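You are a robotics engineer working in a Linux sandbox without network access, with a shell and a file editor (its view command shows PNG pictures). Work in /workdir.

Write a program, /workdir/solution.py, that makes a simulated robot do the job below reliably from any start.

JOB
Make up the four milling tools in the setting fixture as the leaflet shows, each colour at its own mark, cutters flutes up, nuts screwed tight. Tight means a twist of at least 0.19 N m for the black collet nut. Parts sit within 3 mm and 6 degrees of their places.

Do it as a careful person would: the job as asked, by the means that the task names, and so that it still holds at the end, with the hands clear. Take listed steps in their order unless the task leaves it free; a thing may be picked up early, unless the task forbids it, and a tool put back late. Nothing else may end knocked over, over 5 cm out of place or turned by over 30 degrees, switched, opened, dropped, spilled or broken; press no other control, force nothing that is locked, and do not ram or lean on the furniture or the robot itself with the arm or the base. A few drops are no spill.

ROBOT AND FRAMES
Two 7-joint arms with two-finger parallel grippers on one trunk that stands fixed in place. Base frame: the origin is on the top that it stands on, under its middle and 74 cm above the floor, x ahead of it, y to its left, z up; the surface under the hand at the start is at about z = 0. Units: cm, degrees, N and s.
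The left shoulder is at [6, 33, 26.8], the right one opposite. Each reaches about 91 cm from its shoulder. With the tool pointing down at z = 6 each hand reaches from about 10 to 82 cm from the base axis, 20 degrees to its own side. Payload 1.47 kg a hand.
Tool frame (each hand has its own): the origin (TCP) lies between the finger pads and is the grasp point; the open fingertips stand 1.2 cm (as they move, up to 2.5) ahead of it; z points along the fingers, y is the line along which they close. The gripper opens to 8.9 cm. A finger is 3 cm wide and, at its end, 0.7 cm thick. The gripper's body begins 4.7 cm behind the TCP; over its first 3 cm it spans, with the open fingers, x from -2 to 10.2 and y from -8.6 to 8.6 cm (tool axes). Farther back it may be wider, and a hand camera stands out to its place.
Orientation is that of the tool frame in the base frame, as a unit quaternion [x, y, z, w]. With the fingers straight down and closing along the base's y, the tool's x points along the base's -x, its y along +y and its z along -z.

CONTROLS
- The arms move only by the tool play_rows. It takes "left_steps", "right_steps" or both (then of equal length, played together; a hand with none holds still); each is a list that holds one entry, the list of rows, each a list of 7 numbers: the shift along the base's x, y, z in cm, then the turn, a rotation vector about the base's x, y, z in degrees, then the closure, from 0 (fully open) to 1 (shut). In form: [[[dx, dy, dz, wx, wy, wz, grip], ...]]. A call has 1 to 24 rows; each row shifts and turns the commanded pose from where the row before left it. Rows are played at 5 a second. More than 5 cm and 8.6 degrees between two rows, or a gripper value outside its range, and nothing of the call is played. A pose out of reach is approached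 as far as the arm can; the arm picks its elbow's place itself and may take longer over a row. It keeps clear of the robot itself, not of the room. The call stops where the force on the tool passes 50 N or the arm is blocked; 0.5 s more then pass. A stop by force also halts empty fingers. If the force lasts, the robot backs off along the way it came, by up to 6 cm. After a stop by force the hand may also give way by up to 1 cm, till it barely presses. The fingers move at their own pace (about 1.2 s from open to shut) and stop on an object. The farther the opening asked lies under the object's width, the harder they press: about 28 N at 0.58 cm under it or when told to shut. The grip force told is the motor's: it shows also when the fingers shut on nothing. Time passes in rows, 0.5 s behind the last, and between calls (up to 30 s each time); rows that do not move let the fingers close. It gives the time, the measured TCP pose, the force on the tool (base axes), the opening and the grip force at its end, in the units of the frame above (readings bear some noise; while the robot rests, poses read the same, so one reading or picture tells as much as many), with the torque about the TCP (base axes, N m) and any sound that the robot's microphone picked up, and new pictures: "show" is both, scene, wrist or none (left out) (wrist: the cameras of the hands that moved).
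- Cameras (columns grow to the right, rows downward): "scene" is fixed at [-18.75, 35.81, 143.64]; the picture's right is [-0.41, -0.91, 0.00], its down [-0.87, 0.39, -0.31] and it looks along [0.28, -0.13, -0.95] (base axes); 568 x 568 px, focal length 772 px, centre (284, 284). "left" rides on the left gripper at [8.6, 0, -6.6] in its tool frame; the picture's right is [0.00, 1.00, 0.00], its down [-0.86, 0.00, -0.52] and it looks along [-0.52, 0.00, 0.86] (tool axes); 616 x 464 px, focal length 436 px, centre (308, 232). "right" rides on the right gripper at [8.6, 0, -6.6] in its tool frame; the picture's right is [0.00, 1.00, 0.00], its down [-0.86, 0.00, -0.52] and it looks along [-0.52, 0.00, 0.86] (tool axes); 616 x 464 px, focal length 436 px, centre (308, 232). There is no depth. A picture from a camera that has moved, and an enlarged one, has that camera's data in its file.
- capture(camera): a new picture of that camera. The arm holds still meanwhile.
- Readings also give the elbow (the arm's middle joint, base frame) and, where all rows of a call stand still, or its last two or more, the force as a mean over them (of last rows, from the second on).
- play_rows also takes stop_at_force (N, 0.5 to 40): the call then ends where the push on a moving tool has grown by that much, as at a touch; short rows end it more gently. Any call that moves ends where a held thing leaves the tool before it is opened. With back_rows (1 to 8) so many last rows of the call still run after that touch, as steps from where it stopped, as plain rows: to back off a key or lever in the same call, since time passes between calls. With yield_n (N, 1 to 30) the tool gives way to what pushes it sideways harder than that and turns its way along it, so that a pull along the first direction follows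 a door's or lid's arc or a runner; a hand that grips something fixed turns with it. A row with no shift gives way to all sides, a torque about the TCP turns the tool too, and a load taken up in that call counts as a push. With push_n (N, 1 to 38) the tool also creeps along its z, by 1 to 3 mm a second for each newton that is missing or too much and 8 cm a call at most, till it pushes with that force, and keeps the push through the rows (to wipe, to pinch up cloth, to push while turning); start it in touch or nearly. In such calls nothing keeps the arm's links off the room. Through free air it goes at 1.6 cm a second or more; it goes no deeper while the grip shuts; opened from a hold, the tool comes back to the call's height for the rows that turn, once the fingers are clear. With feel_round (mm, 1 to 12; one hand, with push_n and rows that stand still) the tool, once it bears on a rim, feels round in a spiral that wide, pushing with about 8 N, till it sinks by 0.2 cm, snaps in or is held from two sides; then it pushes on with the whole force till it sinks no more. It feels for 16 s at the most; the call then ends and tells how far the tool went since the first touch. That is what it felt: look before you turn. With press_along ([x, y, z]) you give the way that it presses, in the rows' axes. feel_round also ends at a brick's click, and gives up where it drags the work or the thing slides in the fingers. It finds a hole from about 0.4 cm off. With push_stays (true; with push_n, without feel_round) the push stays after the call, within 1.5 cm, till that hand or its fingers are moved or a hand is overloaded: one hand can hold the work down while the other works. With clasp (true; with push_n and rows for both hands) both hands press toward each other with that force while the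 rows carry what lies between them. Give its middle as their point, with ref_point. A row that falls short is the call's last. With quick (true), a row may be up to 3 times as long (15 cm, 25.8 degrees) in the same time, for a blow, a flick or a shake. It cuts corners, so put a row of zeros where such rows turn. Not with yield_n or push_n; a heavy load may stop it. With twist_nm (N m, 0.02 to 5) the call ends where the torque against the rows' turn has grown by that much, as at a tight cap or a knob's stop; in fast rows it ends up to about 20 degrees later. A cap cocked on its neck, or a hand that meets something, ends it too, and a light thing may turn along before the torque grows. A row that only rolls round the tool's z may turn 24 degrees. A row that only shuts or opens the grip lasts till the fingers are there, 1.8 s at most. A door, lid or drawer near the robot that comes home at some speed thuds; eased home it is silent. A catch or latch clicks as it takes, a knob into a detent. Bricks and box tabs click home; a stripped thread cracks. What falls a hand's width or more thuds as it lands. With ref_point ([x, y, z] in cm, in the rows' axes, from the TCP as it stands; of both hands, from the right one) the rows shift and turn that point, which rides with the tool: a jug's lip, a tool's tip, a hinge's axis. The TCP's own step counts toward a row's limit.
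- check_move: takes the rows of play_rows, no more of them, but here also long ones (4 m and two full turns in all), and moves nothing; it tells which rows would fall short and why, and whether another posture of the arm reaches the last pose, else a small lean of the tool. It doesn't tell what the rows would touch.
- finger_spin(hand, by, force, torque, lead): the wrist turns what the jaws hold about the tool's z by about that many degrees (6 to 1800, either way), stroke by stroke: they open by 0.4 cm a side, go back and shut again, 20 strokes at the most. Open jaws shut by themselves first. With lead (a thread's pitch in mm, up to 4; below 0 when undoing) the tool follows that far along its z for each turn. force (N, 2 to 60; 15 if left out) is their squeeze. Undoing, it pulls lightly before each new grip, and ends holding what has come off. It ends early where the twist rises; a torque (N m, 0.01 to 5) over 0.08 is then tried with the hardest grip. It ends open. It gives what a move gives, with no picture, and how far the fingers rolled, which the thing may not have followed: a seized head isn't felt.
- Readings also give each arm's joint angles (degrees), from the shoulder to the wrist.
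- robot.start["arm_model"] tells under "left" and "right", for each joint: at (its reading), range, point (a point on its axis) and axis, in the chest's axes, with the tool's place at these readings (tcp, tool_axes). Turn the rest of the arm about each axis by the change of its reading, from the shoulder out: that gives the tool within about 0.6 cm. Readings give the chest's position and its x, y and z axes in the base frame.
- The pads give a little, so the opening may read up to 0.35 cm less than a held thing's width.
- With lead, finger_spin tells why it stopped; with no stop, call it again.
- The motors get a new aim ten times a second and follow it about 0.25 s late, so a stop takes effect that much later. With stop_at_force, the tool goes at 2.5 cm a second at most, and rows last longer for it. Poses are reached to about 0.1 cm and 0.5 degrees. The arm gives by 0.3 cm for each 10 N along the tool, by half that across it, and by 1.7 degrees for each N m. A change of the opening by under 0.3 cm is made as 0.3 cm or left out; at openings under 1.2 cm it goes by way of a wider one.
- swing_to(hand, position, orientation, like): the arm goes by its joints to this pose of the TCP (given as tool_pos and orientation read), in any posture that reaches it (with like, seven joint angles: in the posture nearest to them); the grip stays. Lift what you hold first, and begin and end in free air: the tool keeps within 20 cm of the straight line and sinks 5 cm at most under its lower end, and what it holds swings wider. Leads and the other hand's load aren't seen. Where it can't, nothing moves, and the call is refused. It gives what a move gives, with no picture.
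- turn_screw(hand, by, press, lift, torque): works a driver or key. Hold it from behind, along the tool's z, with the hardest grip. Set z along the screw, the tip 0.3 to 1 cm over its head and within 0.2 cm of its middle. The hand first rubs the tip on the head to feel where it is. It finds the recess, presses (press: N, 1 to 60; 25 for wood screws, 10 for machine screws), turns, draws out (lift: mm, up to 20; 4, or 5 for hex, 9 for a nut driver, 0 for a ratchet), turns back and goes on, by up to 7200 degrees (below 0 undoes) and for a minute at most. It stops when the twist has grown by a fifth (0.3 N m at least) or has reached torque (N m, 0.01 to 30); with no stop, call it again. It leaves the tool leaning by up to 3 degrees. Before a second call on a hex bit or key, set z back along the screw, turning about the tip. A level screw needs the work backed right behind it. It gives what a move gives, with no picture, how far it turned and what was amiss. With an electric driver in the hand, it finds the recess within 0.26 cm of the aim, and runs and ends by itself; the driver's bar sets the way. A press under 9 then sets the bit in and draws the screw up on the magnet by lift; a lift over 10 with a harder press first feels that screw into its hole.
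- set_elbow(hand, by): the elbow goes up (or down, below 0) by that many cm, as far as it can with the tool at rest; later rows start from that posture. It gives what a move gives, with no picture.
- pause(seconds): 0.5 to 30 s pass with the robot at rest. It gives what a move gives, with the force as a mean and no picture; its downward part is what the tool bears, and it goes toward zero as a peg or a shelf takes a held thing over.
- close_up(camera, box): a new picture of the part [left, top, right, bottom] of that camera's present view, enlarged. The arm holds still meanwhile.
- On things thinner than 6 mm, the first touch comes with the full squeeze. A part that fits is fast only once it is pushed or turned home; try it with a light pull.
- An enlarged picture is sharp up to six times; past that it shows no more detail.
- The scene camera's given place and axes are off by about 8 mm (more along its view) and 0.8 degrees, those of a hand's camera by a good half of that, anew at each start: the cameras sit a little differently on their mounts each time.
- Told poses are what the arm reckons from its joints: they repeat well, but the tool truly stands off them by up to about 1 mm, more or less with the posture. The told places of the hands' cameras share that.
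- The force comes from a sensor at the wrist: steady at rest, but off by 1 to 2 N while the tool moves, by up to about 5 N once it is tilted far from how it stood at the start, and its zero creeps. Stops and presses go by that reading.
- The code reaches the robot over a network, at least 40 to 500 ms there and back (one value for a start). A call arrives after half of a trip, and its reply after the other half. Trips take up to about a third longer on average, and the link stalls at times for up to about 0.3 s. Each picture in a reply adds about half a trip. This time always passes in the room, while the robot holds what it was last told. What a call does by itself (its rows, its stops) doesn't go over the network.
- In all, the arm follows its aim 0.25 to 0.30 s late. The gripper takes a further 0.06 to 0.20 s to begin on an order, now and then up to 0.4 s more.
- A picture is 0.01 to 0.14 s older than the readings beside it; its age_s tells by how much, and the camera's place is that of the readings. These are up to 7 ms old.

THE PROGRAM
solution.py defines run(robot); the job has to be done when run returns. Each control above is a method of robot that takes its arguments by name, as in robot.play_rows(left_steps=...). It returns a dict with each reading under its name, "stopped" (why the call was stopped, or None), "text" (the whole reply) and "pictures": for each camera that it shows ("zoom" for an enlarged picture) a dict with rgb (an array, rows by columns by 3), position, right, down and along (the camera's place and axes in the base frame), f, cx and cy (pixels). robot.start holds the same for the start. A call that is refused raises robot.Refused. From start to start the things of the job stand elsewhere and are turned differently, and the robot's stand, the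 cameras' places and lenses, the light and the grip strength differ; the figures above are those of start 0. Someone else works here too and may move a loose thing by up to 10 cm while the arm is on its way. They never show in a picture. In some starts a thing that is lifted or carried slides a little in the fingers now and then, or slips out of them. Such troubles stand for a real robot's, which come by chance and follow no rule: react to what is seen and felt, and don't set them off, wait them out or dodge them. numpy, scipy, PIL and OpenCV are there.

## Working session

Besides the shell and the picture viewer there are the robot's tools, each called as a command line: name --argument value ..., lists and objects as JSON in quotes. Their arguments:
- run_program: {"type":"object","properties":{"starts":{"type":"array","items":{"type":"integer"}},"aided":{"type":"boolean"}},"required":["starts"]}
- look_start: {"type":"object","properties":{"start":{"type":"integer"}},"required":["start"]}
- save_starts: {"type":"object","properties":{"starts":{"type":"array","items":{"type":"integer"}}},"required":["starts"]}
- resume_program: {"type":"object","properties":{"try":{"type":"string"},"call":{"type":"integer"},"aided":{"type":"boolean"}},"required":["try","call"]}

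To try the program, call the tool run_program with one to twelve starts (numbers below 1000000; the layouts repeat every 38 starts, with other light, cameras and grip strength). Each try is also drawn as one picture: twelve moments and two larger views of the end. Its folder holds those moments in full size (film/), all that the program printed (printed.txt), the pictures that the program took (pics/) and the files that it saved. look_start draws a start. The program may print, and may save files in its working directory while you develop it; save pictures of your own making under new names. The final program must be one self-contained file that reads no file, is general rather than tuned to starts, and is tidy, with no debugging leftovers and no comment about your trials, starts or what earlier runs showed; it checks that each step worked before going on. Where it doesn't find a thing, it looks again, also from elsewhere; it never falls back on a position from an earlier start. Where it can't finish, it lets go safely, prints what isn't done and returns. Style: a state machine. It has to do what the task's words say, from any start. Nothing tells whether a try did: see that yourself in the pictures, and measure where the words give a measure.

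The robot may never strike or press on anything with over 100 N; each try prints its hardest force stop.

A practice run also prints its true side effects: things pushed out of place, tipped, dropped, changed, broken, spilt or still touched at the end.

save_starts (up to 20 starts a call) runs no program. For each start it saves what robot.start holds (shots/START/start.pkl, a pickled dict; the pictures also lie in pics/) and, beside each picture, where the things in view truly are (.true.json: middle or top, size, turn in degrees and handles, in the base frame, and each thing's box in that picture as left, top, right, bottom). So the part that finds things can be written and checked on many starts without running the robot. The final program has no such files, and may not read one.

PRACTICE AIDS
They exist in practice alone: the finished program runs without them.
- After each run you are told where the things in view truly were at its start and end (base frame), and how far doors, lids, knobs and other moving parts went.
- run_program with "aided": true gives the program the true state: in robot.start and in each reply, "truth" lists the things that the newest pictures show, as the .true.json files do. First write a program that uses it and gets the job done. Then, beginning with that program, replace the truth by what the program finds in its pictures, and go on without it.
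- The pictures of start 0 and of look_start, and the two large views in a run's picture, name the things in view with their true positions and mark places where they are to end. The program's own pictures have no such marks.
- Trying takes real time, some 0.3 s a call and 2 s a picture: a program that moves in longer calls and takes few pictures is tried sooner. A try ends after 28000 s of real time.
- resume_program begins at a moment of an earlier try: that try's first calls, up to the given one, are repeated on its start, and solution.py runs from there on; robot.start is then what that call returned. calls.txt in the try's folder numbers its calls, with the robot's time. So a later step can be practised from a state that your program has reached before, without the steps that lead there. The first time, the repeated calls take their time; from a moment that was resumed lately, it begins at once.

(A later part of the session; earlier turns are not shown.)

```bash
cd /workdir; wc -l src/*.py; cat src/10_head.py src/60_arm.py
```

```text
   177 src/10_head.py
   161 src/20_parts.py
   422 src/30_vision.py
   172 src/40_bench.py
   144 src/50_stock.py
   280 src/60_arm.py
   309 src/70_plan.py
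   490 src/80_job.py
  2155 total
"""Makes up four milling tools in the setting fixture, in the leaflet's order:
holders, collets, cutters, nuts.

Every part is a body of revolution that is found by fitting its outline to the
pictures of the hand cameras; those are first calibrated on the fixture.
Units are cm, degrees, N and N m; poses are in the base frame unless noted.
"""
from collections import Counter
from contextlib import suppress
from copy import copy
from dataclasses import dataclass, replace
from enum import Enum, auto
from functools import cache, cached_property
from itertools import combinations, product

import cv2
import numpy as np
from scipy.optimize import least_squares
from scipy.spatial.transform import Rotation

UP = np.array([0.0, 0.0, 1.0])


class Trouble(Exception):
    """A step did not work as it should."""


class PartLost(Trouble):
    """The part is not where it was believed to be."""


class OutOfReach(Trouble):
    """The arm fell short of a pose, though it met nothing."""


# ---------------------------------------------------------------- geometry

def wrap(angle, period=360.0):
    return (angle + period / 2) % period - period / 2


def unit(v):
    return v / np.maximum(np.linalg.norm(v, axis=-1, keepdims=True), 1e-9)


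def heading(v):
    return np.degrees(np.arctan2(v[1], v[0]))


def direction(angle):
    a = np.radians(angle)
    return np.stack([np.cos(a), np.sin(a), np.zeros_like(a)], axis=-1)


def angle_between(a, b):
    return np.degrees(np.arctan2(np.linalg.norm(np.cross(a, b)), a @ b))


def flat_distance(a, b):
    return np.hypot(a[0] - b[0], a[1] - b[1])


def turn(vector):
    """The matrix of a rotation vector."""
    return cv2.Rodrigues(np.radians(np.asarray(vector, float)))[0]


def turn_vector(matrix):
    return Rotation.from_matrix(matrix).as_rotvec(degrees=True)


def turn_angle(a, b):
    """The angle between two sets of axes."""
    return np.degrees(np.arccos(np.clip(((a * b).sum() - 1) / 2, -1, 1)))


def turn_onto(a, b):
    """The least rotation that takes direction a to direction b."""
    return turn(unit(np.cross(a, b)) * angle_between(a, b))


def tool_axes(yaw, pitch=0.0, bank=0.0):
    """Fingers down with the camera's side toward yaw; pitch swings the fingertips to that side and bank across it."""
    return turn([0, 0, yaw]) @ turn([180 + bank, 0, 0]) @ turn([0, pitch, 0])


def attitude(axes):
    """Yaw, pitch and bank of a tool."""
    yaw, bank = wrap(heading(axes[:, 1]) + 90), angle_between(axes[:, 1], UP) - 90
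    fingers = tool_axes(yaw, 0.0, bank).T @ axes[:, 2]
    return yaw, np.degrees(np.arctan2(fingers[0], fingers[2])), bank


def box_points(xs, ys, zs, spacing=np.inf):
    """A grid of points that fills a box; by default only its corners."""
    ticks = [np.linspace(a, b, 2 + int(abs(b - a) / spacing)) for a, b in (xs, ys, zs)]
    return np.array(list(product(*ticks)))


@dataclass(frozen=True, eq=False)
class Pose:
    """The place and the axes of a tool frame."""
    position: np.ndarray
    axes: np.ndarray

    def raised(self, by):
        return Pose(self.position + by * UP, self.axes)

    def no_lower_than(self, z):
        return self.raised(max(z - self.position[2], 0))

    def moved(self, shift=0.0, rotation=np.eye(3), pivot=np.zeros(3)):
        return Pose(rotation @ (self.position - pivot) + pivot + shift, rotation @ self.axes)

    def to_base(self, part):
        return part.moved(self.position, self.axes)

    def to_tool(self, part):
        return part.moved(-self.position, self.axes.T, self.position)


# ---------------------------------------------------------------- the hand

FULL_OPENING = 8.9
PINCH = np.array([0.0, 0.0, 1.9])       # about where the pads hold a part
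RUN_IN = 8.0                            # how far the hand goes along its fingers to get under something
CAMERA_PLACE = np.array([8.63, 0.0, -6.63])
CAMERA_AXES = turn([0, -31.15, 0]) @ turn([0, 0, 90])


def fingertip_lead(opening):
    """How far the fingertips stand ahead of the TCP."""
    return np.interp(opening, [0, 2.5, 4.2, 6.0, 7.5, FULL_OPENING], [2.5, 2.5, 2.4, 2.15, 1.75, 1.2])


def finger_boxes(opening):
    """Pad, finger, joint and link of both fingers as (x, y, z) ranges in the tool frame."""
    half, tip = opening / 2, fingertip_lead(opening)
    return [((-wide, wide), (side * half, side * (half + thick)), (-4.7, tip - short)) for side in (-1, 1)
            for wide, thick, short in ((1.5, 0.7, 0.0), (0.9, 1.4, 1.1), (1.5, 2.0, 3.7), (0.8, 3.5, 4.8))]


def body_boxes(opening):
    """The same for knuckles, gripper body, the box on its back, camera, bracket and wrist."""
    knuckle = np.interp(opening, [0, 3.7, 6.2, FULL_OPENING], [5.3, 6.9, 7.9, 8.6])
    return [((-0.8, 0.8), (-knuckle, knuckle), (-8.5, fingertip_lead(opening) - 6.0)),
            ((-2.3, 2.3), (-5.3, 5.3), (-7.7, -4.7)), ((-3.6, 3.6), (-5.2, 5.2), (-14, -7.7)),
            ((-6, -3), (-1.7, 1.7), (-12.2, -7.9)), ((7.1, 11.3), (-2.3, 2.3), (-10, -6.0)),
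            ((3.6, 8), (-0.9, 0.9), (-12.6, -9.2)), ((-4, 4), (-4, 5.4), (-21, -14)), ((-5, 5), (-5, 5), (-29, -21))]


def hand_boxes(opening):
    return finger_boxes(opening) + body_boxes(opening)


def clearances(pose, boxes, obstacles):
    """How far each box of the hand stays from the bench and from the obstacles, each a post up to its point.

    A box and a post are as far apart as their widest gap along a direction that could separate them.
    """
    boxes = np.array(boxes, float)
    centres, halves = pose.position + boxes.mean(axis=2) @ pose.axes.T, np.ptp(boxes, axis=2) / 2
    low, high = centres.min(axis=0) - 10, centres.max(axis=0) + [10, 10, np.inf]
    near = obstacles[((obstacles > low) & (obstacles < high)).all(axis=1)]
    level = direction(heading(pose.axes) + 90)
    ways = np.vstack([-UP, level, -level, -(pose.axes * np.where(pose.axes[2] < 0, -1, 1)).T])
    reaches = centres @ ways.T + halves @ abs(ways @ pose.axes).T
    gaps = ((ways @ near.T)[:, None] - reaches.T[..., None]).max(axis=0)
    return np.minimum(-reaches[:, 0], gaps.min(axis=1, initial=10.0))


def passing_gaps(pose, boxes, points):
    """How far each box of the hand stays from the points while it comes to the pose along its fingers."""
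    boxes, local = np.sort(np.array(boxes, float))[:, None], (points - pose.position) @ pose.axes
    boxes[..., 2, 0] -= RUN_IN
    local = local[(abs(local[:, :2]) < 15).all(axis=1)]
    return np.maximum(boxes[..., 0] - local, local - boxes[..., 1]).max(axis=2).min(axis=1, initial=10.0)


# ---------------------------------------------------------------- the arms

HIGH = 38.0             # a height of the TCP that clears everything on the bench
TRAVEL_GAP = 2.2
INNER_LANE = 22.0       # a short cut comes no nearer to the arm's own base
BERTH = 3.0             # how much wider the way round the light leaflet is
UPPER_ARM, FOREARM, FOREARM_KINK = 29.77, 35.12, 12.75
WRIST_BACK, WRIST_ASIDE = 24.7, 7.6
WRIST_NEAREST, WRIST_FARTHEST, MOST_ROLL = 15.5, 63.3, 158.0
PARKED_JOINTS = np.array([-60.0, -18, 0, 110, 0, 88, -30])
FLIPPED_JOINTS = np.array([60.0, -50, -25, 140, 160, -85, -125])    # at an azimuth and a roll of 0
FLIP_HEIGHT = 34.0
STILL = [0.0] * 6


def least_width(part):
    """Fingers that close farther than this do not hold the part."""
    return 0.4 * part.shape.width


def guarded_points(opening):
    """Points of the hand that the robot keeps off the column under either shoulder: the point, a berth and its middle's x."""
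    pairs = ((0.45 + opening / 2, fingertip_lead(opening) - 1, 8.1, 1.5), (3.3 + 0.35 * opening, -4.2, 9.7, 0))
    points = [(0, side * y, *rest) for y, *rest in pairs for side in (-1, 1)]
    return np.split(np.array(points + [(8.9, 0, -9.4, 8.7, 0), (0, 0, -21, 15.5, 0)]), [3, 4], axis=1)


class Link:
    """The robot and its latest readings."""

    def __init__(self, robot):
        self.robot, self.latest = robot, robot.start


class Arm:
    """One arm. Its roll is the yaw of the tool counted from the direction in which the arm reaches out.

    To get down beside its own base it flips: the wrist is then on the far side of the hand.
    """

    def __init__(self, link, name):
        self.link, self.name, self.side = link, name, 1 if name == "left" else -1
        self.base = ARM_BASES[::self.side][0]
        self.shoulder = self.base + link.latest["chest position"][2] * UP
        self.posts = np.vstack([circle(base, 6.3, 99) for base in ARM_BASES] + [circle(POLE, 3.0, 99)])
        self.camera, self.opening, self.flipped = Camera(), FULL_OPENING, False
        self.fixture = None     # the fixture as this arm reckons it
        self.held = None        # the part in the fingers, in the tool frame

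    def reading(self, name):
        return np.array(self.link.latest[f"{self.name}_{name}"], float)

    @property
    def pose(self):
        return Pose(self.reading("tool_pos"), Rotation.from_quat(self.reading("orientation")).as_matrix())

    @property
    def width(self):
        return float(self.reading("width"))

    @property
    def stopped(self):
        return self.link.latest["stopped"]

    def azimuth(self, place):
        return heading(place - self.base)

    def polar(self, pose=None):
        """Radius, azimuth, height, roll, pitch and bank of a pose; by default of the present one."""
        roll = -self.side * FLIPPED_JOINTS[6] * self.flipped
        if pose is None:
            pose, roll = self.pose, roll + self.side * self.reading("joint angles")[6]
        (yaw, pitch, bank), azimuth = attitude(pose.axes), self.azimuth(pose.position)
        return np.array([flat_distance(pose.position, self.base), azimuth, pose.position[2],
                         roll + wrap(yaw - azimuth - roll), pitch, bank])

    def from_polar(self, radius, azimuth, height, roll, *tilts):
        return Pose(self.base + radius * direction(azimuth) + height * UP, tool_axes(azimuth + roll, *tilts))

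    def posture(self, pose):
        """With the elbow on top: the wrist's place, and the roll of forearm and hand."""
        fingers = pose.axes[:, 2]
        back = pose.position - WRIST_BACK * fingers
        forearm = direction(self.azimuth(back))
        for _ in range(3):
            aside = unit(forearm - (forearm @ fingers) * fingers)
            reach = back - WRIST_ASIDE * aside - self.shoulder
            stretch, outward = np.sqrt(reach @ reach), unit(reach * [1, 1, 0])
            cosine = (stretch ** 2 + FOREARM ** 2 - UPPER_ARM ** 2) / (2 * stretch * FOREARM)
            slope = np.arcsin(reach[2] / stretch) - np.arccos(min(cosine, 1)) - np.radians(FOREARM_KINK)
            forearm = np.cos(slope) * outward + np.sin(slope) * UP
        bent, under = unit(fingers - (fingers @ forearm) * forearm), np.sin(slope) * outward - np.cos(slope) * UP
        return self.shoulder + reach, *np.degrees(np.arccos(np.clip([bent @ under, aside @ pose.axes[:, 0]], -1, 1)))

    def strain(self, pose, opening, flipped=False):
        """A cost that grows toward the limits of the joints and the robot's own body, and is infinite beyond them."""
        wrist, *rolls = self.posture(pose)
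        stretch = np.linalg.norm(wrist - self.shoulder)
        points, berths, middles = guarded_points(opening)
        offsets = pose.position + points @ pose.axes.T - middles * [1, 0, 0] - ARM_BASES[::self.side, None]
        offsets[..., 2] = np.maximum(offsets[..., 2] - self.shoulder[2], 0)
        own, other = (np.linalg.norm(offsets, axis=2) - berths.T).min(axis=1)
        if flipped:
            return 4 + max(2 - 2 * own, 0) ** 2 if own > 0 and stretch < WRIST_NEAREST + 4 else np.inf
        spare = min(stretch - WRIST_NEAREST, WRIST_FARTHEST - stretch, 2 * own)
        if min(spare, other) < 0 or max(rolls) > MOST_ROLL:
            return np.inf
        reach = wrist - self.base
        along = np.clip((POLE - self.base)[:2] @ reach[:2] / (reach[:2] @ reach[:2]), 0, 1)
        crowding = max(11 - flat_distance(self.base + along * reach, POLE), 0) ** 2 / 2 + 1.2 * max(8 - other, 0)
        return max(2 - spare, 0) ** 2 + 1.5 * (max(rolls) / MOST_ROLL) ** 6 + crowding

    def cost(self, pose, opening, obstacles, overhangs=(), flipped=False):
        """The strain of a pose together with a cost for each part of the hand that comes close to something."""
        strain, boxes = self.strain(pose, opening, flipped), hand_boxes(opening)
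        if strain == np.inf:
            return strain
        gaps = clearances(pose, boxes, np.vstack([obstacles, self.posts]))
        if len(overhangs):
            gaps = np.minimum(gaps, passing_gaps(pose, boxes, overhangs) - 0.1)
        liked = np.where(np.arange(len(gaps)) < len(finger_boxes(opening)), 1.2, 3.0)
        return np.inf if gaps.min() < 0.05 else strain + 1.4 * liked @ np.maximum(1 - gaps / liked, 0) ** 3

    def gap(self, pose, obstacles, held):
        """How far the hand stays from the obstacles, and a held part too, even if it swings down."""
        if not held:
            return clearances(pose, hand_boxes(FULL_OPENING), obstacles).min()
        boxes = hand_boxes(held.shape.width) + [tuple(zip(held.cloud.min(axis=0), held.cloud.max(axis=0)))]
        side, reach = (-held.shape.radius, held.shape.radius), abs((held.cloud - PINCH) @ held.axis).max()
        hanging = clearances(Pose(pose.position + pose.axes @ PINCH, np.eye(3)), [(side, side, (-reach, 0))], obstacles)
        return min(*clearances(pose, boxes, obstacles), *hanging)

    def route(self, goal, obstacles, start=None, held=None):
        """Poses that lead up, straight or round the shoulder over the obstacles, and down toward the goal as far as is clear."""
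        def clear_height(pose, z):
            while self.gap(pose.no_lower_than(z), obstacles, held) < TRAVEL_GAP:
                z += 0.5
            return z

        first, last, routes = self.polar(start), self.polar(goal), []
        radius, azimuth, height, roll, *tilts = last - first
        arc = np.radians(abs(azimuth)) * max(first[0], last[0])
        count = int(max(np.linalg.norm([radius, height, arc]) / 4.2, np.linalg.norm([azimuth + roll, *tilts]) / 8.2)) + 2
        straight = -arc * np.radians(abs(azimuth)) / 8
        for bow in (straight, 0.0, -0.24 * arc):
            polars = np.linspace(first, last, count)
            radii = polars[:, 0]
            radii[:] = np.maximum(radii + bow * np.sin(np.linspace(0, np.pi, count)), np.minimum(radii, INNER_LANE))
            way, floor = [self.from_polar(*polar) for polar in polars], min(first[2], last[2])
            for pose in way:
                floor = clear_height(pose, floor)
            way = [pose.no_lower_than(floor) for pose in way]
            trouble = max(min(self.cost(pose, FULL_OPENING, obstacles[:0]), 50) for pose in way)
            routes.append((floor + 0.3 * abs(bow - straight) + trouble, way[int(floor <= first[2]):count - int(floor <= last[2])]))
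        return min(routes, key=lambda pair: pair[0])[1] + [goal.no_lower_than(clear_height(goal, last[2]))]

    def within_reach(self, pose):
        """The pose, drawn in as far as keeps the elbow from being stretched through."""
        reach = self.posture(pose)[0] - self.shoulder
        return pose.moved(-unit(reach) * max(np.linalg.norm(reach) - WRIST_FARTHEST - 0.3, 0))

    def steps(self, poses):
        """Shift and turn from each pose to the next, beginning at the present one."""
        return [np.concatenate([b.position - a.position, turn_vector(b.axes @ a.axes.T)])
                for a, b in zip([self.pose, *poses], poses)]

    def arguments(self, rows):
        closure = 1 - self.opening / FULL_OPENING
        return {f"{self.name}_steps": [[[*map(float, row), float(closure)] for row in rows]]}

    def can_follow(self, poses):
        try:
            return "fall short" not in self.link.robot.check_move(**self.arguments(self.steps(poses)))["text"]
        except self.link.robot.Refused:
            return False

    def play(self, rows, look=False, **options):
        """Plays the rows till one is stopped or falls short. With look it gives a view from where they end."""
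        rows = list(rows) + [STILL] * (2 if look else 0)
        while rows:
            now, rows = rows[:24], rows[24:]
            show = "wrist" if look and not rows else "none"
            end = self.pose.position + np.sum(now, axis=0)[:3]
            self.link.latest = self.link.robot.play_rows(**self.arguments(now), show=show, **options)
            if self.stopped or np.linalg.norm(self.pose.position - end) > 1.5:
                return None
        if look:
            return View(self.link.latest["pictures"][self.name], self.camera, self.reading("tool_pos"), self.width)
        return None

    def follow(self, poses, stride=4.8, **options):
        rows = []
        for step in self.steps([self.within_reach(pose) for pose in poses]):
            count = int(max(np.linalg.norm(step[:3]) / stride, np.linalg.norm(step[3:]) / 8.5)) + 1
            rows += [step / count] * count
        return self.play(rows, **options)

    def go(self, *poses, **options):
        """Follows the poses and makes sure of the arrival, with the held part."""
        view = self.follow(poses, **options)
        reason = self.stopped
        self.check_hold()
        if self.held and reason and "left the tool" in reason:      # it has only settled between the fingers
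            passed = np.argmin([np.linalg.norm(pose.position - self.pose.position) for pose in poses])
            return self.go(*poses[passed:], **options)
        if reason:
            raise Trouble(reason)
        miss = self.steps(poses[-1:])[0]
        if np.linalg.norm(miss[:3]) > 0.7 or np.linalg.norm(miss[3:]) > 3:
            raise OutOfReach(f"the {self.name} hand did not get there")
        return view

    def travel(self, goal, obstacles, look=False):
        """Goes to the goal over the obstacles, and feels its way down where they are near."""
        way = self.route(goal, obstacles, held=self.held)
        if way[-1].position[2] < goal.position[2] + 0.6:
            return self.go(*way[:-1], goal, look=look)
        self.go(*way)
        return self.go(goal, stride=0.5, stop_at_force=6, look=look)

    def check_hold(self):
        if self.held and self.stopped:
            self.play([STILL] * 2)
        if self.held and self.width < least_width(self.held):
            part, self.held = self.held, None
            raise PartLost(f"the {part} has left the fingers")

    def grip(self, opening):
        self.opening = opening
        self.play([STILL])
        if self.stopped:
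            self.play([STILL] * 5)

    def roll_by(self, angle, pace=23.5, **options):
        """Turns the upright tool about its own axis; gives the angle through which it went."""
        count, before = int(abs(angle) / pace) + 1, self.polar()[3]
        self.play([[0, 0, 0, 0, 0, angle / count]] * count, **options)
        return self.polar()[3] - before

    def swing(self, pose, joints):
        self.link.latest = self.link.robot.swing_to(hand=self.name, position=pose.position.tolist(), like=joints.tolist(),
                                                    orientation=Rotation.from_matrix(pose.axes).as_quat().tolist())

    def flip(self, pose):
        """Flips on the way from where it is parked to high over the pose; tells whether it could."""
        _, azimuth, _, roll, *_ = self.polar(pose)
        with suppress(self.link.robot.Refused):
            self.swing(pose.no_lower_than(FLIP_HEIGHT), wrap(FLIPPED_JOINTS + self.side * np.r_[-azimuth, np.zeros(5), roll]))
            self.flipped = True
        return self.flipped

    @property
    def twisted(self):
        """Whether the elbow has left its place over the arm."""
        return self.flipped or abs(self.reading("joint angles")[2]) > 35

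    def park(self, obstacles):
        """Goes out of the way, and there back into its usual posture."""
        pose = self.from_polar(38.0, 60.0 * self.side, HIGH, -30.0 * self.side)
        if self.flipped:
            self.follow([self.pose.no_lower_than(FLIP_HEIGHT)], stride=2.0)
        else:
            self.travel(pose, obstacles)
        if self.twisted:
            self.go(self.pose.no_lower_than(FLIP_HEIGHT - 6))
            self.swing(pose, PARKED_JOINTS)
            self.flipped = False

    def cloud(self):
        """Points well round the hand, the forearm and the upper arm."""
        joints = self.pose.position, self.pose.position - WRIST_BACK * self.pose.axes[:, 2], self.reading("elbow"), self.shoulder
        return np.vstack([circle(point, 11.0, point[2] + 11) for a, b in zip(joints, joints[1:]) for point in np.linspace(a, b, 6)])


def vantage(target, distance, yaw, pitch=0.0):
    """The pose from which the hand's camera looks at the target."""
    axes = tool_axes(yaw, pitch)
    return Pose(target - axes @ (CAMERA_PLACE + distance * CAMERA_AXES[:, 2]), axes)
```

```bash
cd /workdir; cat src/70_plan.py
```

```text
# ---------------------------------------------------------------- planning a transfer

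THREAD_DEPTH, THREAD_PITCH = 0.45, 0.15
YAWS, BANKS = np.arange(0.0, 360.0, 15.0), (0, -14, 14, -25, 25)
HOVER = 2.0             # of a held part's foot over the entry


@dataclass(frozen=True, eq=False)
class Grip:
    """The ends of the pads on a part, at the height hold along it."""
    part: Part
    hold: float
    yaw: float
    pitch: float = 0.0
    bank: float = 0.0
    offset: float = 0.0     # of the part from the middle of the pads, toward the camera's side
    aslant: bool = False    # whether the hand comes along its fingers, or else from above
    flipped: bool = False   # whether the arm flips for it

    @cached_property
    def axes(self):
        return tool_axes(self.yaw, self.pitch, self.bank)

    @cached_property
    def skew(self):
        """The angle between the part and the pads; at 90 degrees it is gripped by its ends."""
        return 0.0 if self.part.standing else abs(angle_between(self.part.axis, self.axes[:, 1]) - 90)

    @property
    def endwise(self):
        return self.skew > 50

    def width_at(self, skew):
        shape, (cosine, sine, _) = self.part.shape, direction(min(skew, 89.0))
        across = 2 * shape.radius_at(self.hold + np.array([-0.6, 0, 0.6])).max()
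        along = min(2 * max(self.hold, shape.length - self.hold), (3 + across * sine) / cosine)
        return across * cosine + along * sine

    @cached_property
    def width(self):
        """Of the part where the fingers first meet it."""
        return self.width_at(self.skew)

    @cached_property
    def shut(self):
        """The opening once they hold it."""
        return self.part.shape.length if self.skew > 80 else self.width_at(0.0)

    @property
    def opening(self):
        return min(self.width + (1.2 if self.part.standing else 0.6 + self.width / 10), FULL_OPENING)

    @cached_property
    def depth(self):
        """How far the pads reach past the part's middle; its floor limits that."""
        bank = np.radians(abs(self.bank))
        room = self.part.at(self.hold)[2] - self.part.floor - 0.08 - (self.opening / 2 + 0.7) * np.sin(bank)
        return min(0.55 if self.part.standing else 1.3, room / np.cos(bank))

    @property
    def bite(self):
        """The depth where the pads meet the part; one that lies askew may get wedged under a sloping edge of theirs."""
        skew, pitch, slope = np.radians([self.skew, self.pitch, wrap(self.pitch, 90)])
        wedged = self.skew < 83 and np.sin(skew) > max(0.6 * abs(np.tan(slope)), 0.12)
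        return self.depth - wedged * 2.5 * abs(np.sin(pitch)) - fingertip_lead(self.shut) + fingertip_lead(self.width)

    @cached_property
    def secure(self):
        return abs(self.pitch) < 95 and self.width < FULL_OPENING - 0.7 and self.bite >= 0.1 + 0.1 * self.part.shape.width

    @cached_property
    def pose(self):
        lead, pitch = fingertip_lead(self.shut), np.radians(self.pitch)
        aside = self.offset * max(np.cos(2 * pitch), 0) - np.clip(1.4 * pitch, -0.5, 0.5)
        down, pinch = np.array([-np.sin(pitch), 0, np.cos(pitch)]), np.array([np.clip(aside, -1, 1), 0, lead - 1])
        pinch += down * (abs(down) @ [1.5, 0, lead] - down @ pinch - self.depth)
        return Pose(self.part.at(self.hold) - self.axes @ pinch, self.axes)

    @property
    def over(self):
        """The pose with the fingertips well over the part."""
        if self.aslant:
            return self.pose.moved(-RUN_IN * self.axes[:, 2])
        return self.pose.raised(self.part.cloud[:, 2].max() - self.part.at(self.hold)[2] + self.depth + 2.8)

    @property
    def lifted(self):
        """The pose with the part free of its place."""
        return self.over if self.aslant else self.pose.raised(0.5 + lift_out(self.part))

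    @cached_property
    def held(self):
        """The part in the tool frame; unless it is gripped by its ends, the pads set it square."""
        part = self.pose.to_tool(replace(self.part, floor=0.0))
        if self.endwise:
            return part
        return part.moved(0.0, turn_onto(part.axis, part.axis * [1, 0, 1]), part.at(self.hold))


def lean(part, yaw):
    """The angle by which a part's top leans toward yaw."""
    return np.degrees(np.arctan2(part.axis @ direction(yaw), part.axis[2]))


def lift_out(part):
    """How far a part is lifted to be free of what it stands in."""
    return max(part.floor - part.cloud[:, 2].min(), 0) + 1.0


def seat(fixture, kind, colour):
    """The part of that kind as it stands when it has been put in at that colour's station."""
    part = upright(kind, "black" if kind == "nut" else colour, fixture.hole(colour), shape_of(kind, colour).seated, PLATE_TOP)
    return replace(part, slot=direction(fixture.yaw + 90)) if kind == "holder" else part


def plunge(seated):
    """How far the hand goes down from hovering to seating."""
    return seated.shape.entry + HOVER - seated.foot[2]


def bring(axes, held, goal):
    """The pose, turned much as the given axes are, in which the held part lies as the goal does."""
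    pose = Pose(np.zeros(3), axes)
    part = pose.to_base(held)
    rotation = turn_onto(part.axis, goal.axis)
    if goal.slot is not None and part.slot is not None:
        twist = wrap(heading(goal.slot) - heading(rotation @ part.slot), 180)
        rotation = turn(UP * twist * (abs(twist) < 20)) @ rotation
    return pose.moved(goal.foot - part.foot, rotation, part.foot)


@dataclass(frozen=True, eq=False)
class Plan:
    """Which arm takes a part in which grip, and the axes of its hand where it puts it."""
    cost: float
    arm: Arm
    grip: Grip
    put: np.ndarray
    stopover: Part = None   # the part as it is laid on the bench, if it needs a new grip to get to its station

    def kinship(self, other):
        """How much the two plans have in common, from 0 to 5."""
        alike = [turn_angle(self.grip.axes, other.grip.axes) < 32, turn_angle(self.put, other.put) < 32]
        return (self.arm is other.arm and self.grip.flipped == other.grip.flipped) * (1 + 2 * sum(alike))

    def hover(self, held, goal):
        return bring(self.put, held, goal).raised(3.0 if self.stopover else plunge(goal))


class Planner:
    """Finds the ways to take a part to its station."""

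    def __init__(self, arms, bench, part, colour):
        self.arms, self.bench, self.part = arms, bench, part
        self.seats = {arm: seat(arm.fixture, part.kind, colour) for arm in arms}
        self.obstacles, self.round_seat = (bench.obstacles(but) for but in ([part], [part, *bench.stack(colour)]))
        self.solids, self.way_out = bench.solids([part]), bench.way_out(part)
        self.sunk = lift_out(part) > 1.3
        self.by_plate = not self.sunk and bench.way_out(part, 3.5).any()
        self.by_base = not self.sunk and flat_distance(ARM_BASES.T, part.middle).min() < 13
        self.square_grips, self.onward = cache(self.square_grips), cache(self.onward)

    def tightness(self, arm, grip):
        """The cost of getting the hand to the grip, and away with the part."""
        shifts = [0.0, self.way_out] if grip.part is self.part and self.way_out.any() else [0.0]
        checks = [(grip.pose, self.round_seat if grip.part is self.seats[arm] else self.obstacles)]
        if grip.aslant:
            checks = [(grip.pose, self.solids, self.obstacles), (grip.over, self.obstacles)]
        cost = 0.0
        for shift, (pose, *things) in product(shifts, checks):
            if cost < np.inf:
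                cost += arm.cost(pose.moved(shift), grip.opening, *things, flipped=grip.flipped)
        return cost

    def rated(self, arm, grips):
        """Those of the grips that the arm can take, as (cost, grip), the best first."""
        found = []
        if flat_distance(self.part.middle, arm.base) < 24:
            grips = grips + [replace(grip, flipped=True) for grip in grips if grip.part is self.part]
        for grip in (grip for grip in grips if grip.secure):
            cost = self.tightness(arm, grip)
            if grip.part is self.part and (self.by_base or (self.by_plate and cost == np.inf)):
                grip = replace(grip, aslant=True)
                cost = self.tightness(arm, grip)
            if cost < np.inf and clearances(grip.pose, body_boxes(grip.opening)[1:], grip.part.cloud).min() > 0.3:
                cost += abs(grip.pitch) / 20 + abs(grip.bank) / 8
                cost += 0 if grip.flipped else arm.strain(grip.pose.raised(8.0), grip.opening) / 2
                found += [(cost, grip)] if cost < np.inf else []
        return sorted(found, key=lambda pair: pair[0])

    def square_grips(self, arm, part, slant):
        """The rated grips that close squarely across the part, with that angle between the fingers and its axis."""
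        if abs(part.axis[2]) < 0.978:
            yaws, banks = heading(part.axis) + np.array([0.0, 180.0]), BANKS if part is self.part else BANKS[:1]
        else:
            yaws, banks = YAWS + heading(part.foot - arm.base if part.slot is None else part.slot), BANKS[:1]
        hold = part.shape.hold if part.standing else part.shape.holds[0]
        return self.rated(arm, [Grip(part, hold, yaw, wrap(slant - lean(part, yaw)), bank) for yaw in yaws for bank in banks])

    def pair_up(self, arm, takes, puts):
        """For each grip at the start, the plan with the best grip at the station."""
        def extra(take, put):
            first, last = (wrap(grip.yaw - arm.azimuth(grip.part.foot)) for grip in (take, put))
            if take.part.slot is None:
                return abs(first - last) / 300
            to_slot, to_key = (wrap(grip.yaw - heading(grip.part.slot), 180) for grip in (take, put))
            return abs(first - last) / 300 + abs(to_slot) / 60 + 8 * (abs(wrap(to_slot - to_key, 180)) > 1)

        return [min((Plan(cost + more + extra(take, put), arm, take, put.axes) for more, put in puts),
                    key=lambda plan: plan.cost) for cost, take in takes if puts]

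    def direct(self, part):
        """Plans from that pose of the part to its station, with ever more slant till there are enough good ones."""
        found = []
        for slant, arm in product(sorted(range(-90, 91, 10), key=abs), self.arms):
            if part.standing and sum(plan.cost < abs(slant) / 10 for plan in found) > 5:
                break
            takes = self.square_grips(arm, part, slant)
            found += takes and self.pair_up(arm, takes, self.square_grips(arm, self.seats[arm], slant))
        return found

    def onward(self, place, tilt, yaw):
        """The least cost of the way to the station from that pose on the bench."""
        axis = turn(tilt * direction(yaw + 90)) @ UP
        laid = on_bench(Part(self.part.kind, self.part.colour, place - axis * self.part.shape.length / 2, axis))
        return min((plan.cost for plan in self.direct(laid)), default=np.inf)

    def loose_grips(self, thorough):
        """Grips from all sides that will do for moving the part."""
        part = self.part
        holds = [part.shape.hold] if part.standing else part.shape.holds
        yaws, pitches, banks, offsets = YAWS, range(-30, 61, 10), BANKS, [0]
        if thorough:
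            yaws, pitches, banks, offsets = np.arange(0, 360, 7.5), range(-45, 61, 5), (*BANKS, -7, 7), (0, -1, 1)
        if part.standing and self.sunk:
            banks = [0]
        grips = (Grip(part, *choice) for choice in product(holds, yaws + heading(part.axis), pitches, banks, offsets))
        if thorough and part.standing and part.kind == "nut":       # as high as can be, so that the knuckles clear the plate
            grips = (replace(grip, hold=2.2 - part.shape.radius * np.radians(abs(grip.bank))) for grip in grips)
        return [grip for grip in grips if grip.secure]

    def stopovers(self, thorough):
        """Plans that lay the part on the open bench, so that it can go on to its station from there."""
        part, grips, found = self.part, self.loose_grips(thorough), []
        spots = [(place, room - part.shape.length / 2) for place, room in self.bench.open_spots([part])]
        for arm in self.arms:
            for (cost, grip, pitch), (place, room), yaw in product(self.shortlist(arm, grips), spots, YAWS[::2]):
                put = tool_axes(yaw, pitch, grip.bank * grip.endwise)
                laid = Pose(place, put).to_base(grip.held)
                laid = on_bench(replace(laid, foot=place - laid.axis * part.shape.length / 2, slot=None))
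                cost += arm.cost(bring(put, grip.held, laid).raised(1.0), grip.opening, self.obstacles)
                if cost < np.inf and room > 2.0:
                    rest = (0, 0) if laid.standing else (90, round(heading(laid.axis) / 30) * 30)
                    found.append(Plan(cost + self.onward(tuple(place), *rest) + 1 + 10 / room, arm, grip, put, laid))
        return [plan for plan in found if plan.cost < np.inf]

    def shortlist(self, arm, grips):
        """The best few of the grips that differ from each other, as (cost, grip, pitch at which the part is let go)."""
        ways = [(cost + self.awkwardness(grip) + abs(pitch) / 20, grip, pitch)
                for cost, grip in self.rated(arm, grips) for pitch in self.resting_pitches(grip)]
        kept = []
        for cost, grip, pitch in sorted(ways, key=lambda way: way[0]):
            if len(kept) < 10 and all(turn_angle(grip.axes, other.axes) > 9 or grip.flipped != other.flipped for _, other, _ in kept):
                kept.append((cost, grip, pitch))
        return kept

    def awkwardness(self, grip):
        """A cost for a grip that is askew, or off the middle of the part or of the pads."""
        askew = 4 * np.sin(np.radians(2 * grip.skew)) + grip.skew / 60
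        return askew + abs(grip.hold - self.part.shape.balance) * 0.7 * max(self.part.shape.radius, 1) + abs(grip.offset)

    def resting_pitches(self, grip):
        """The pitches of the hand at which the part, let go on the bench, stays upright or comes to lie on its side."""
        part, now = self.part, lean(self.part, grip.yaw)
        if part.tilt < 50:
            leans = [0] if part.kind in ("collet", "nut") else [-70, 70]
        else:
            leans = [now] if part.tilt < 125 else [-110, 110]
        return [pitch for pitch in wrap(grip.pitch + now - np.array(leans)) if -41 < pitch < 61]

    def way_there(self, plan):
        """A few poses along the way to the grip, for the robot to check."""
        return [*thinned(plan.arm.route(plan.grip.over, self.bench.obstacles(berth=BERTH))), plan.grip.over, plan.grip.pose]

    def way_across(self, plan):
        """The same for the way on which the part is carried."""
        held, goal = plan.grip.held, plan.stopover or self.seats[plan.arm]
        way = plan.arm.route(plan.hover(held, goal), self.bench.obstacles([self.part], BERTH), plan.grip.lifted, held)
        return [plan.grip.lifted, *thinned(way), bring(plan.put, held, goal)]


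def thinned(poses):
    return [poses[i] for i in sorted({*np.linspace(0, max(len(poses) - 2, 0), 9).astype(int), len(poses) - 1})]


def free_sweep(arm, bench, colour):
    """The cost and the widest range of roll in which this arm can turn the nut of that station."""
    nut = seat(arm.fixture, "nut", colour)
    obstacles, rolls = bench.obstacles(but=bench.stack(colour)), np.arange(-140.0, 141.0, 10.0)
    poses = [Grip(nut, nut.shape.hold, arm.azimuth(nut.foot) + roll).pose.raised(-THREAD_DEPTH) for roll in rolls]
    boxes, tall = hand_boxes(nut.shape.width + 1), np.vstack([arm.posts, *bench.sheet()])
    free = [clearances(pose, boxes, obstacles).min() > 0.4 and clearances(pose, boxes, tall).min() > 2.5 for pose in poses]
    spans = [(low, high) for low, high in combinations(range(len(rolls)), 2) if all(free[low:high + 1])]
    low, high = max(spans, key=lambda span: span[1] - span[0], default=(0, 0))
    middle = poses[(low + high) // 2]
    strain = sum(arm.strain(middle.raised(by), nut.shape.width) for by in (0.0, 8.0))
    return strain + (30 / (high - low) if high - low > 5 else np.inf), rolls[low], rolls[high]
```

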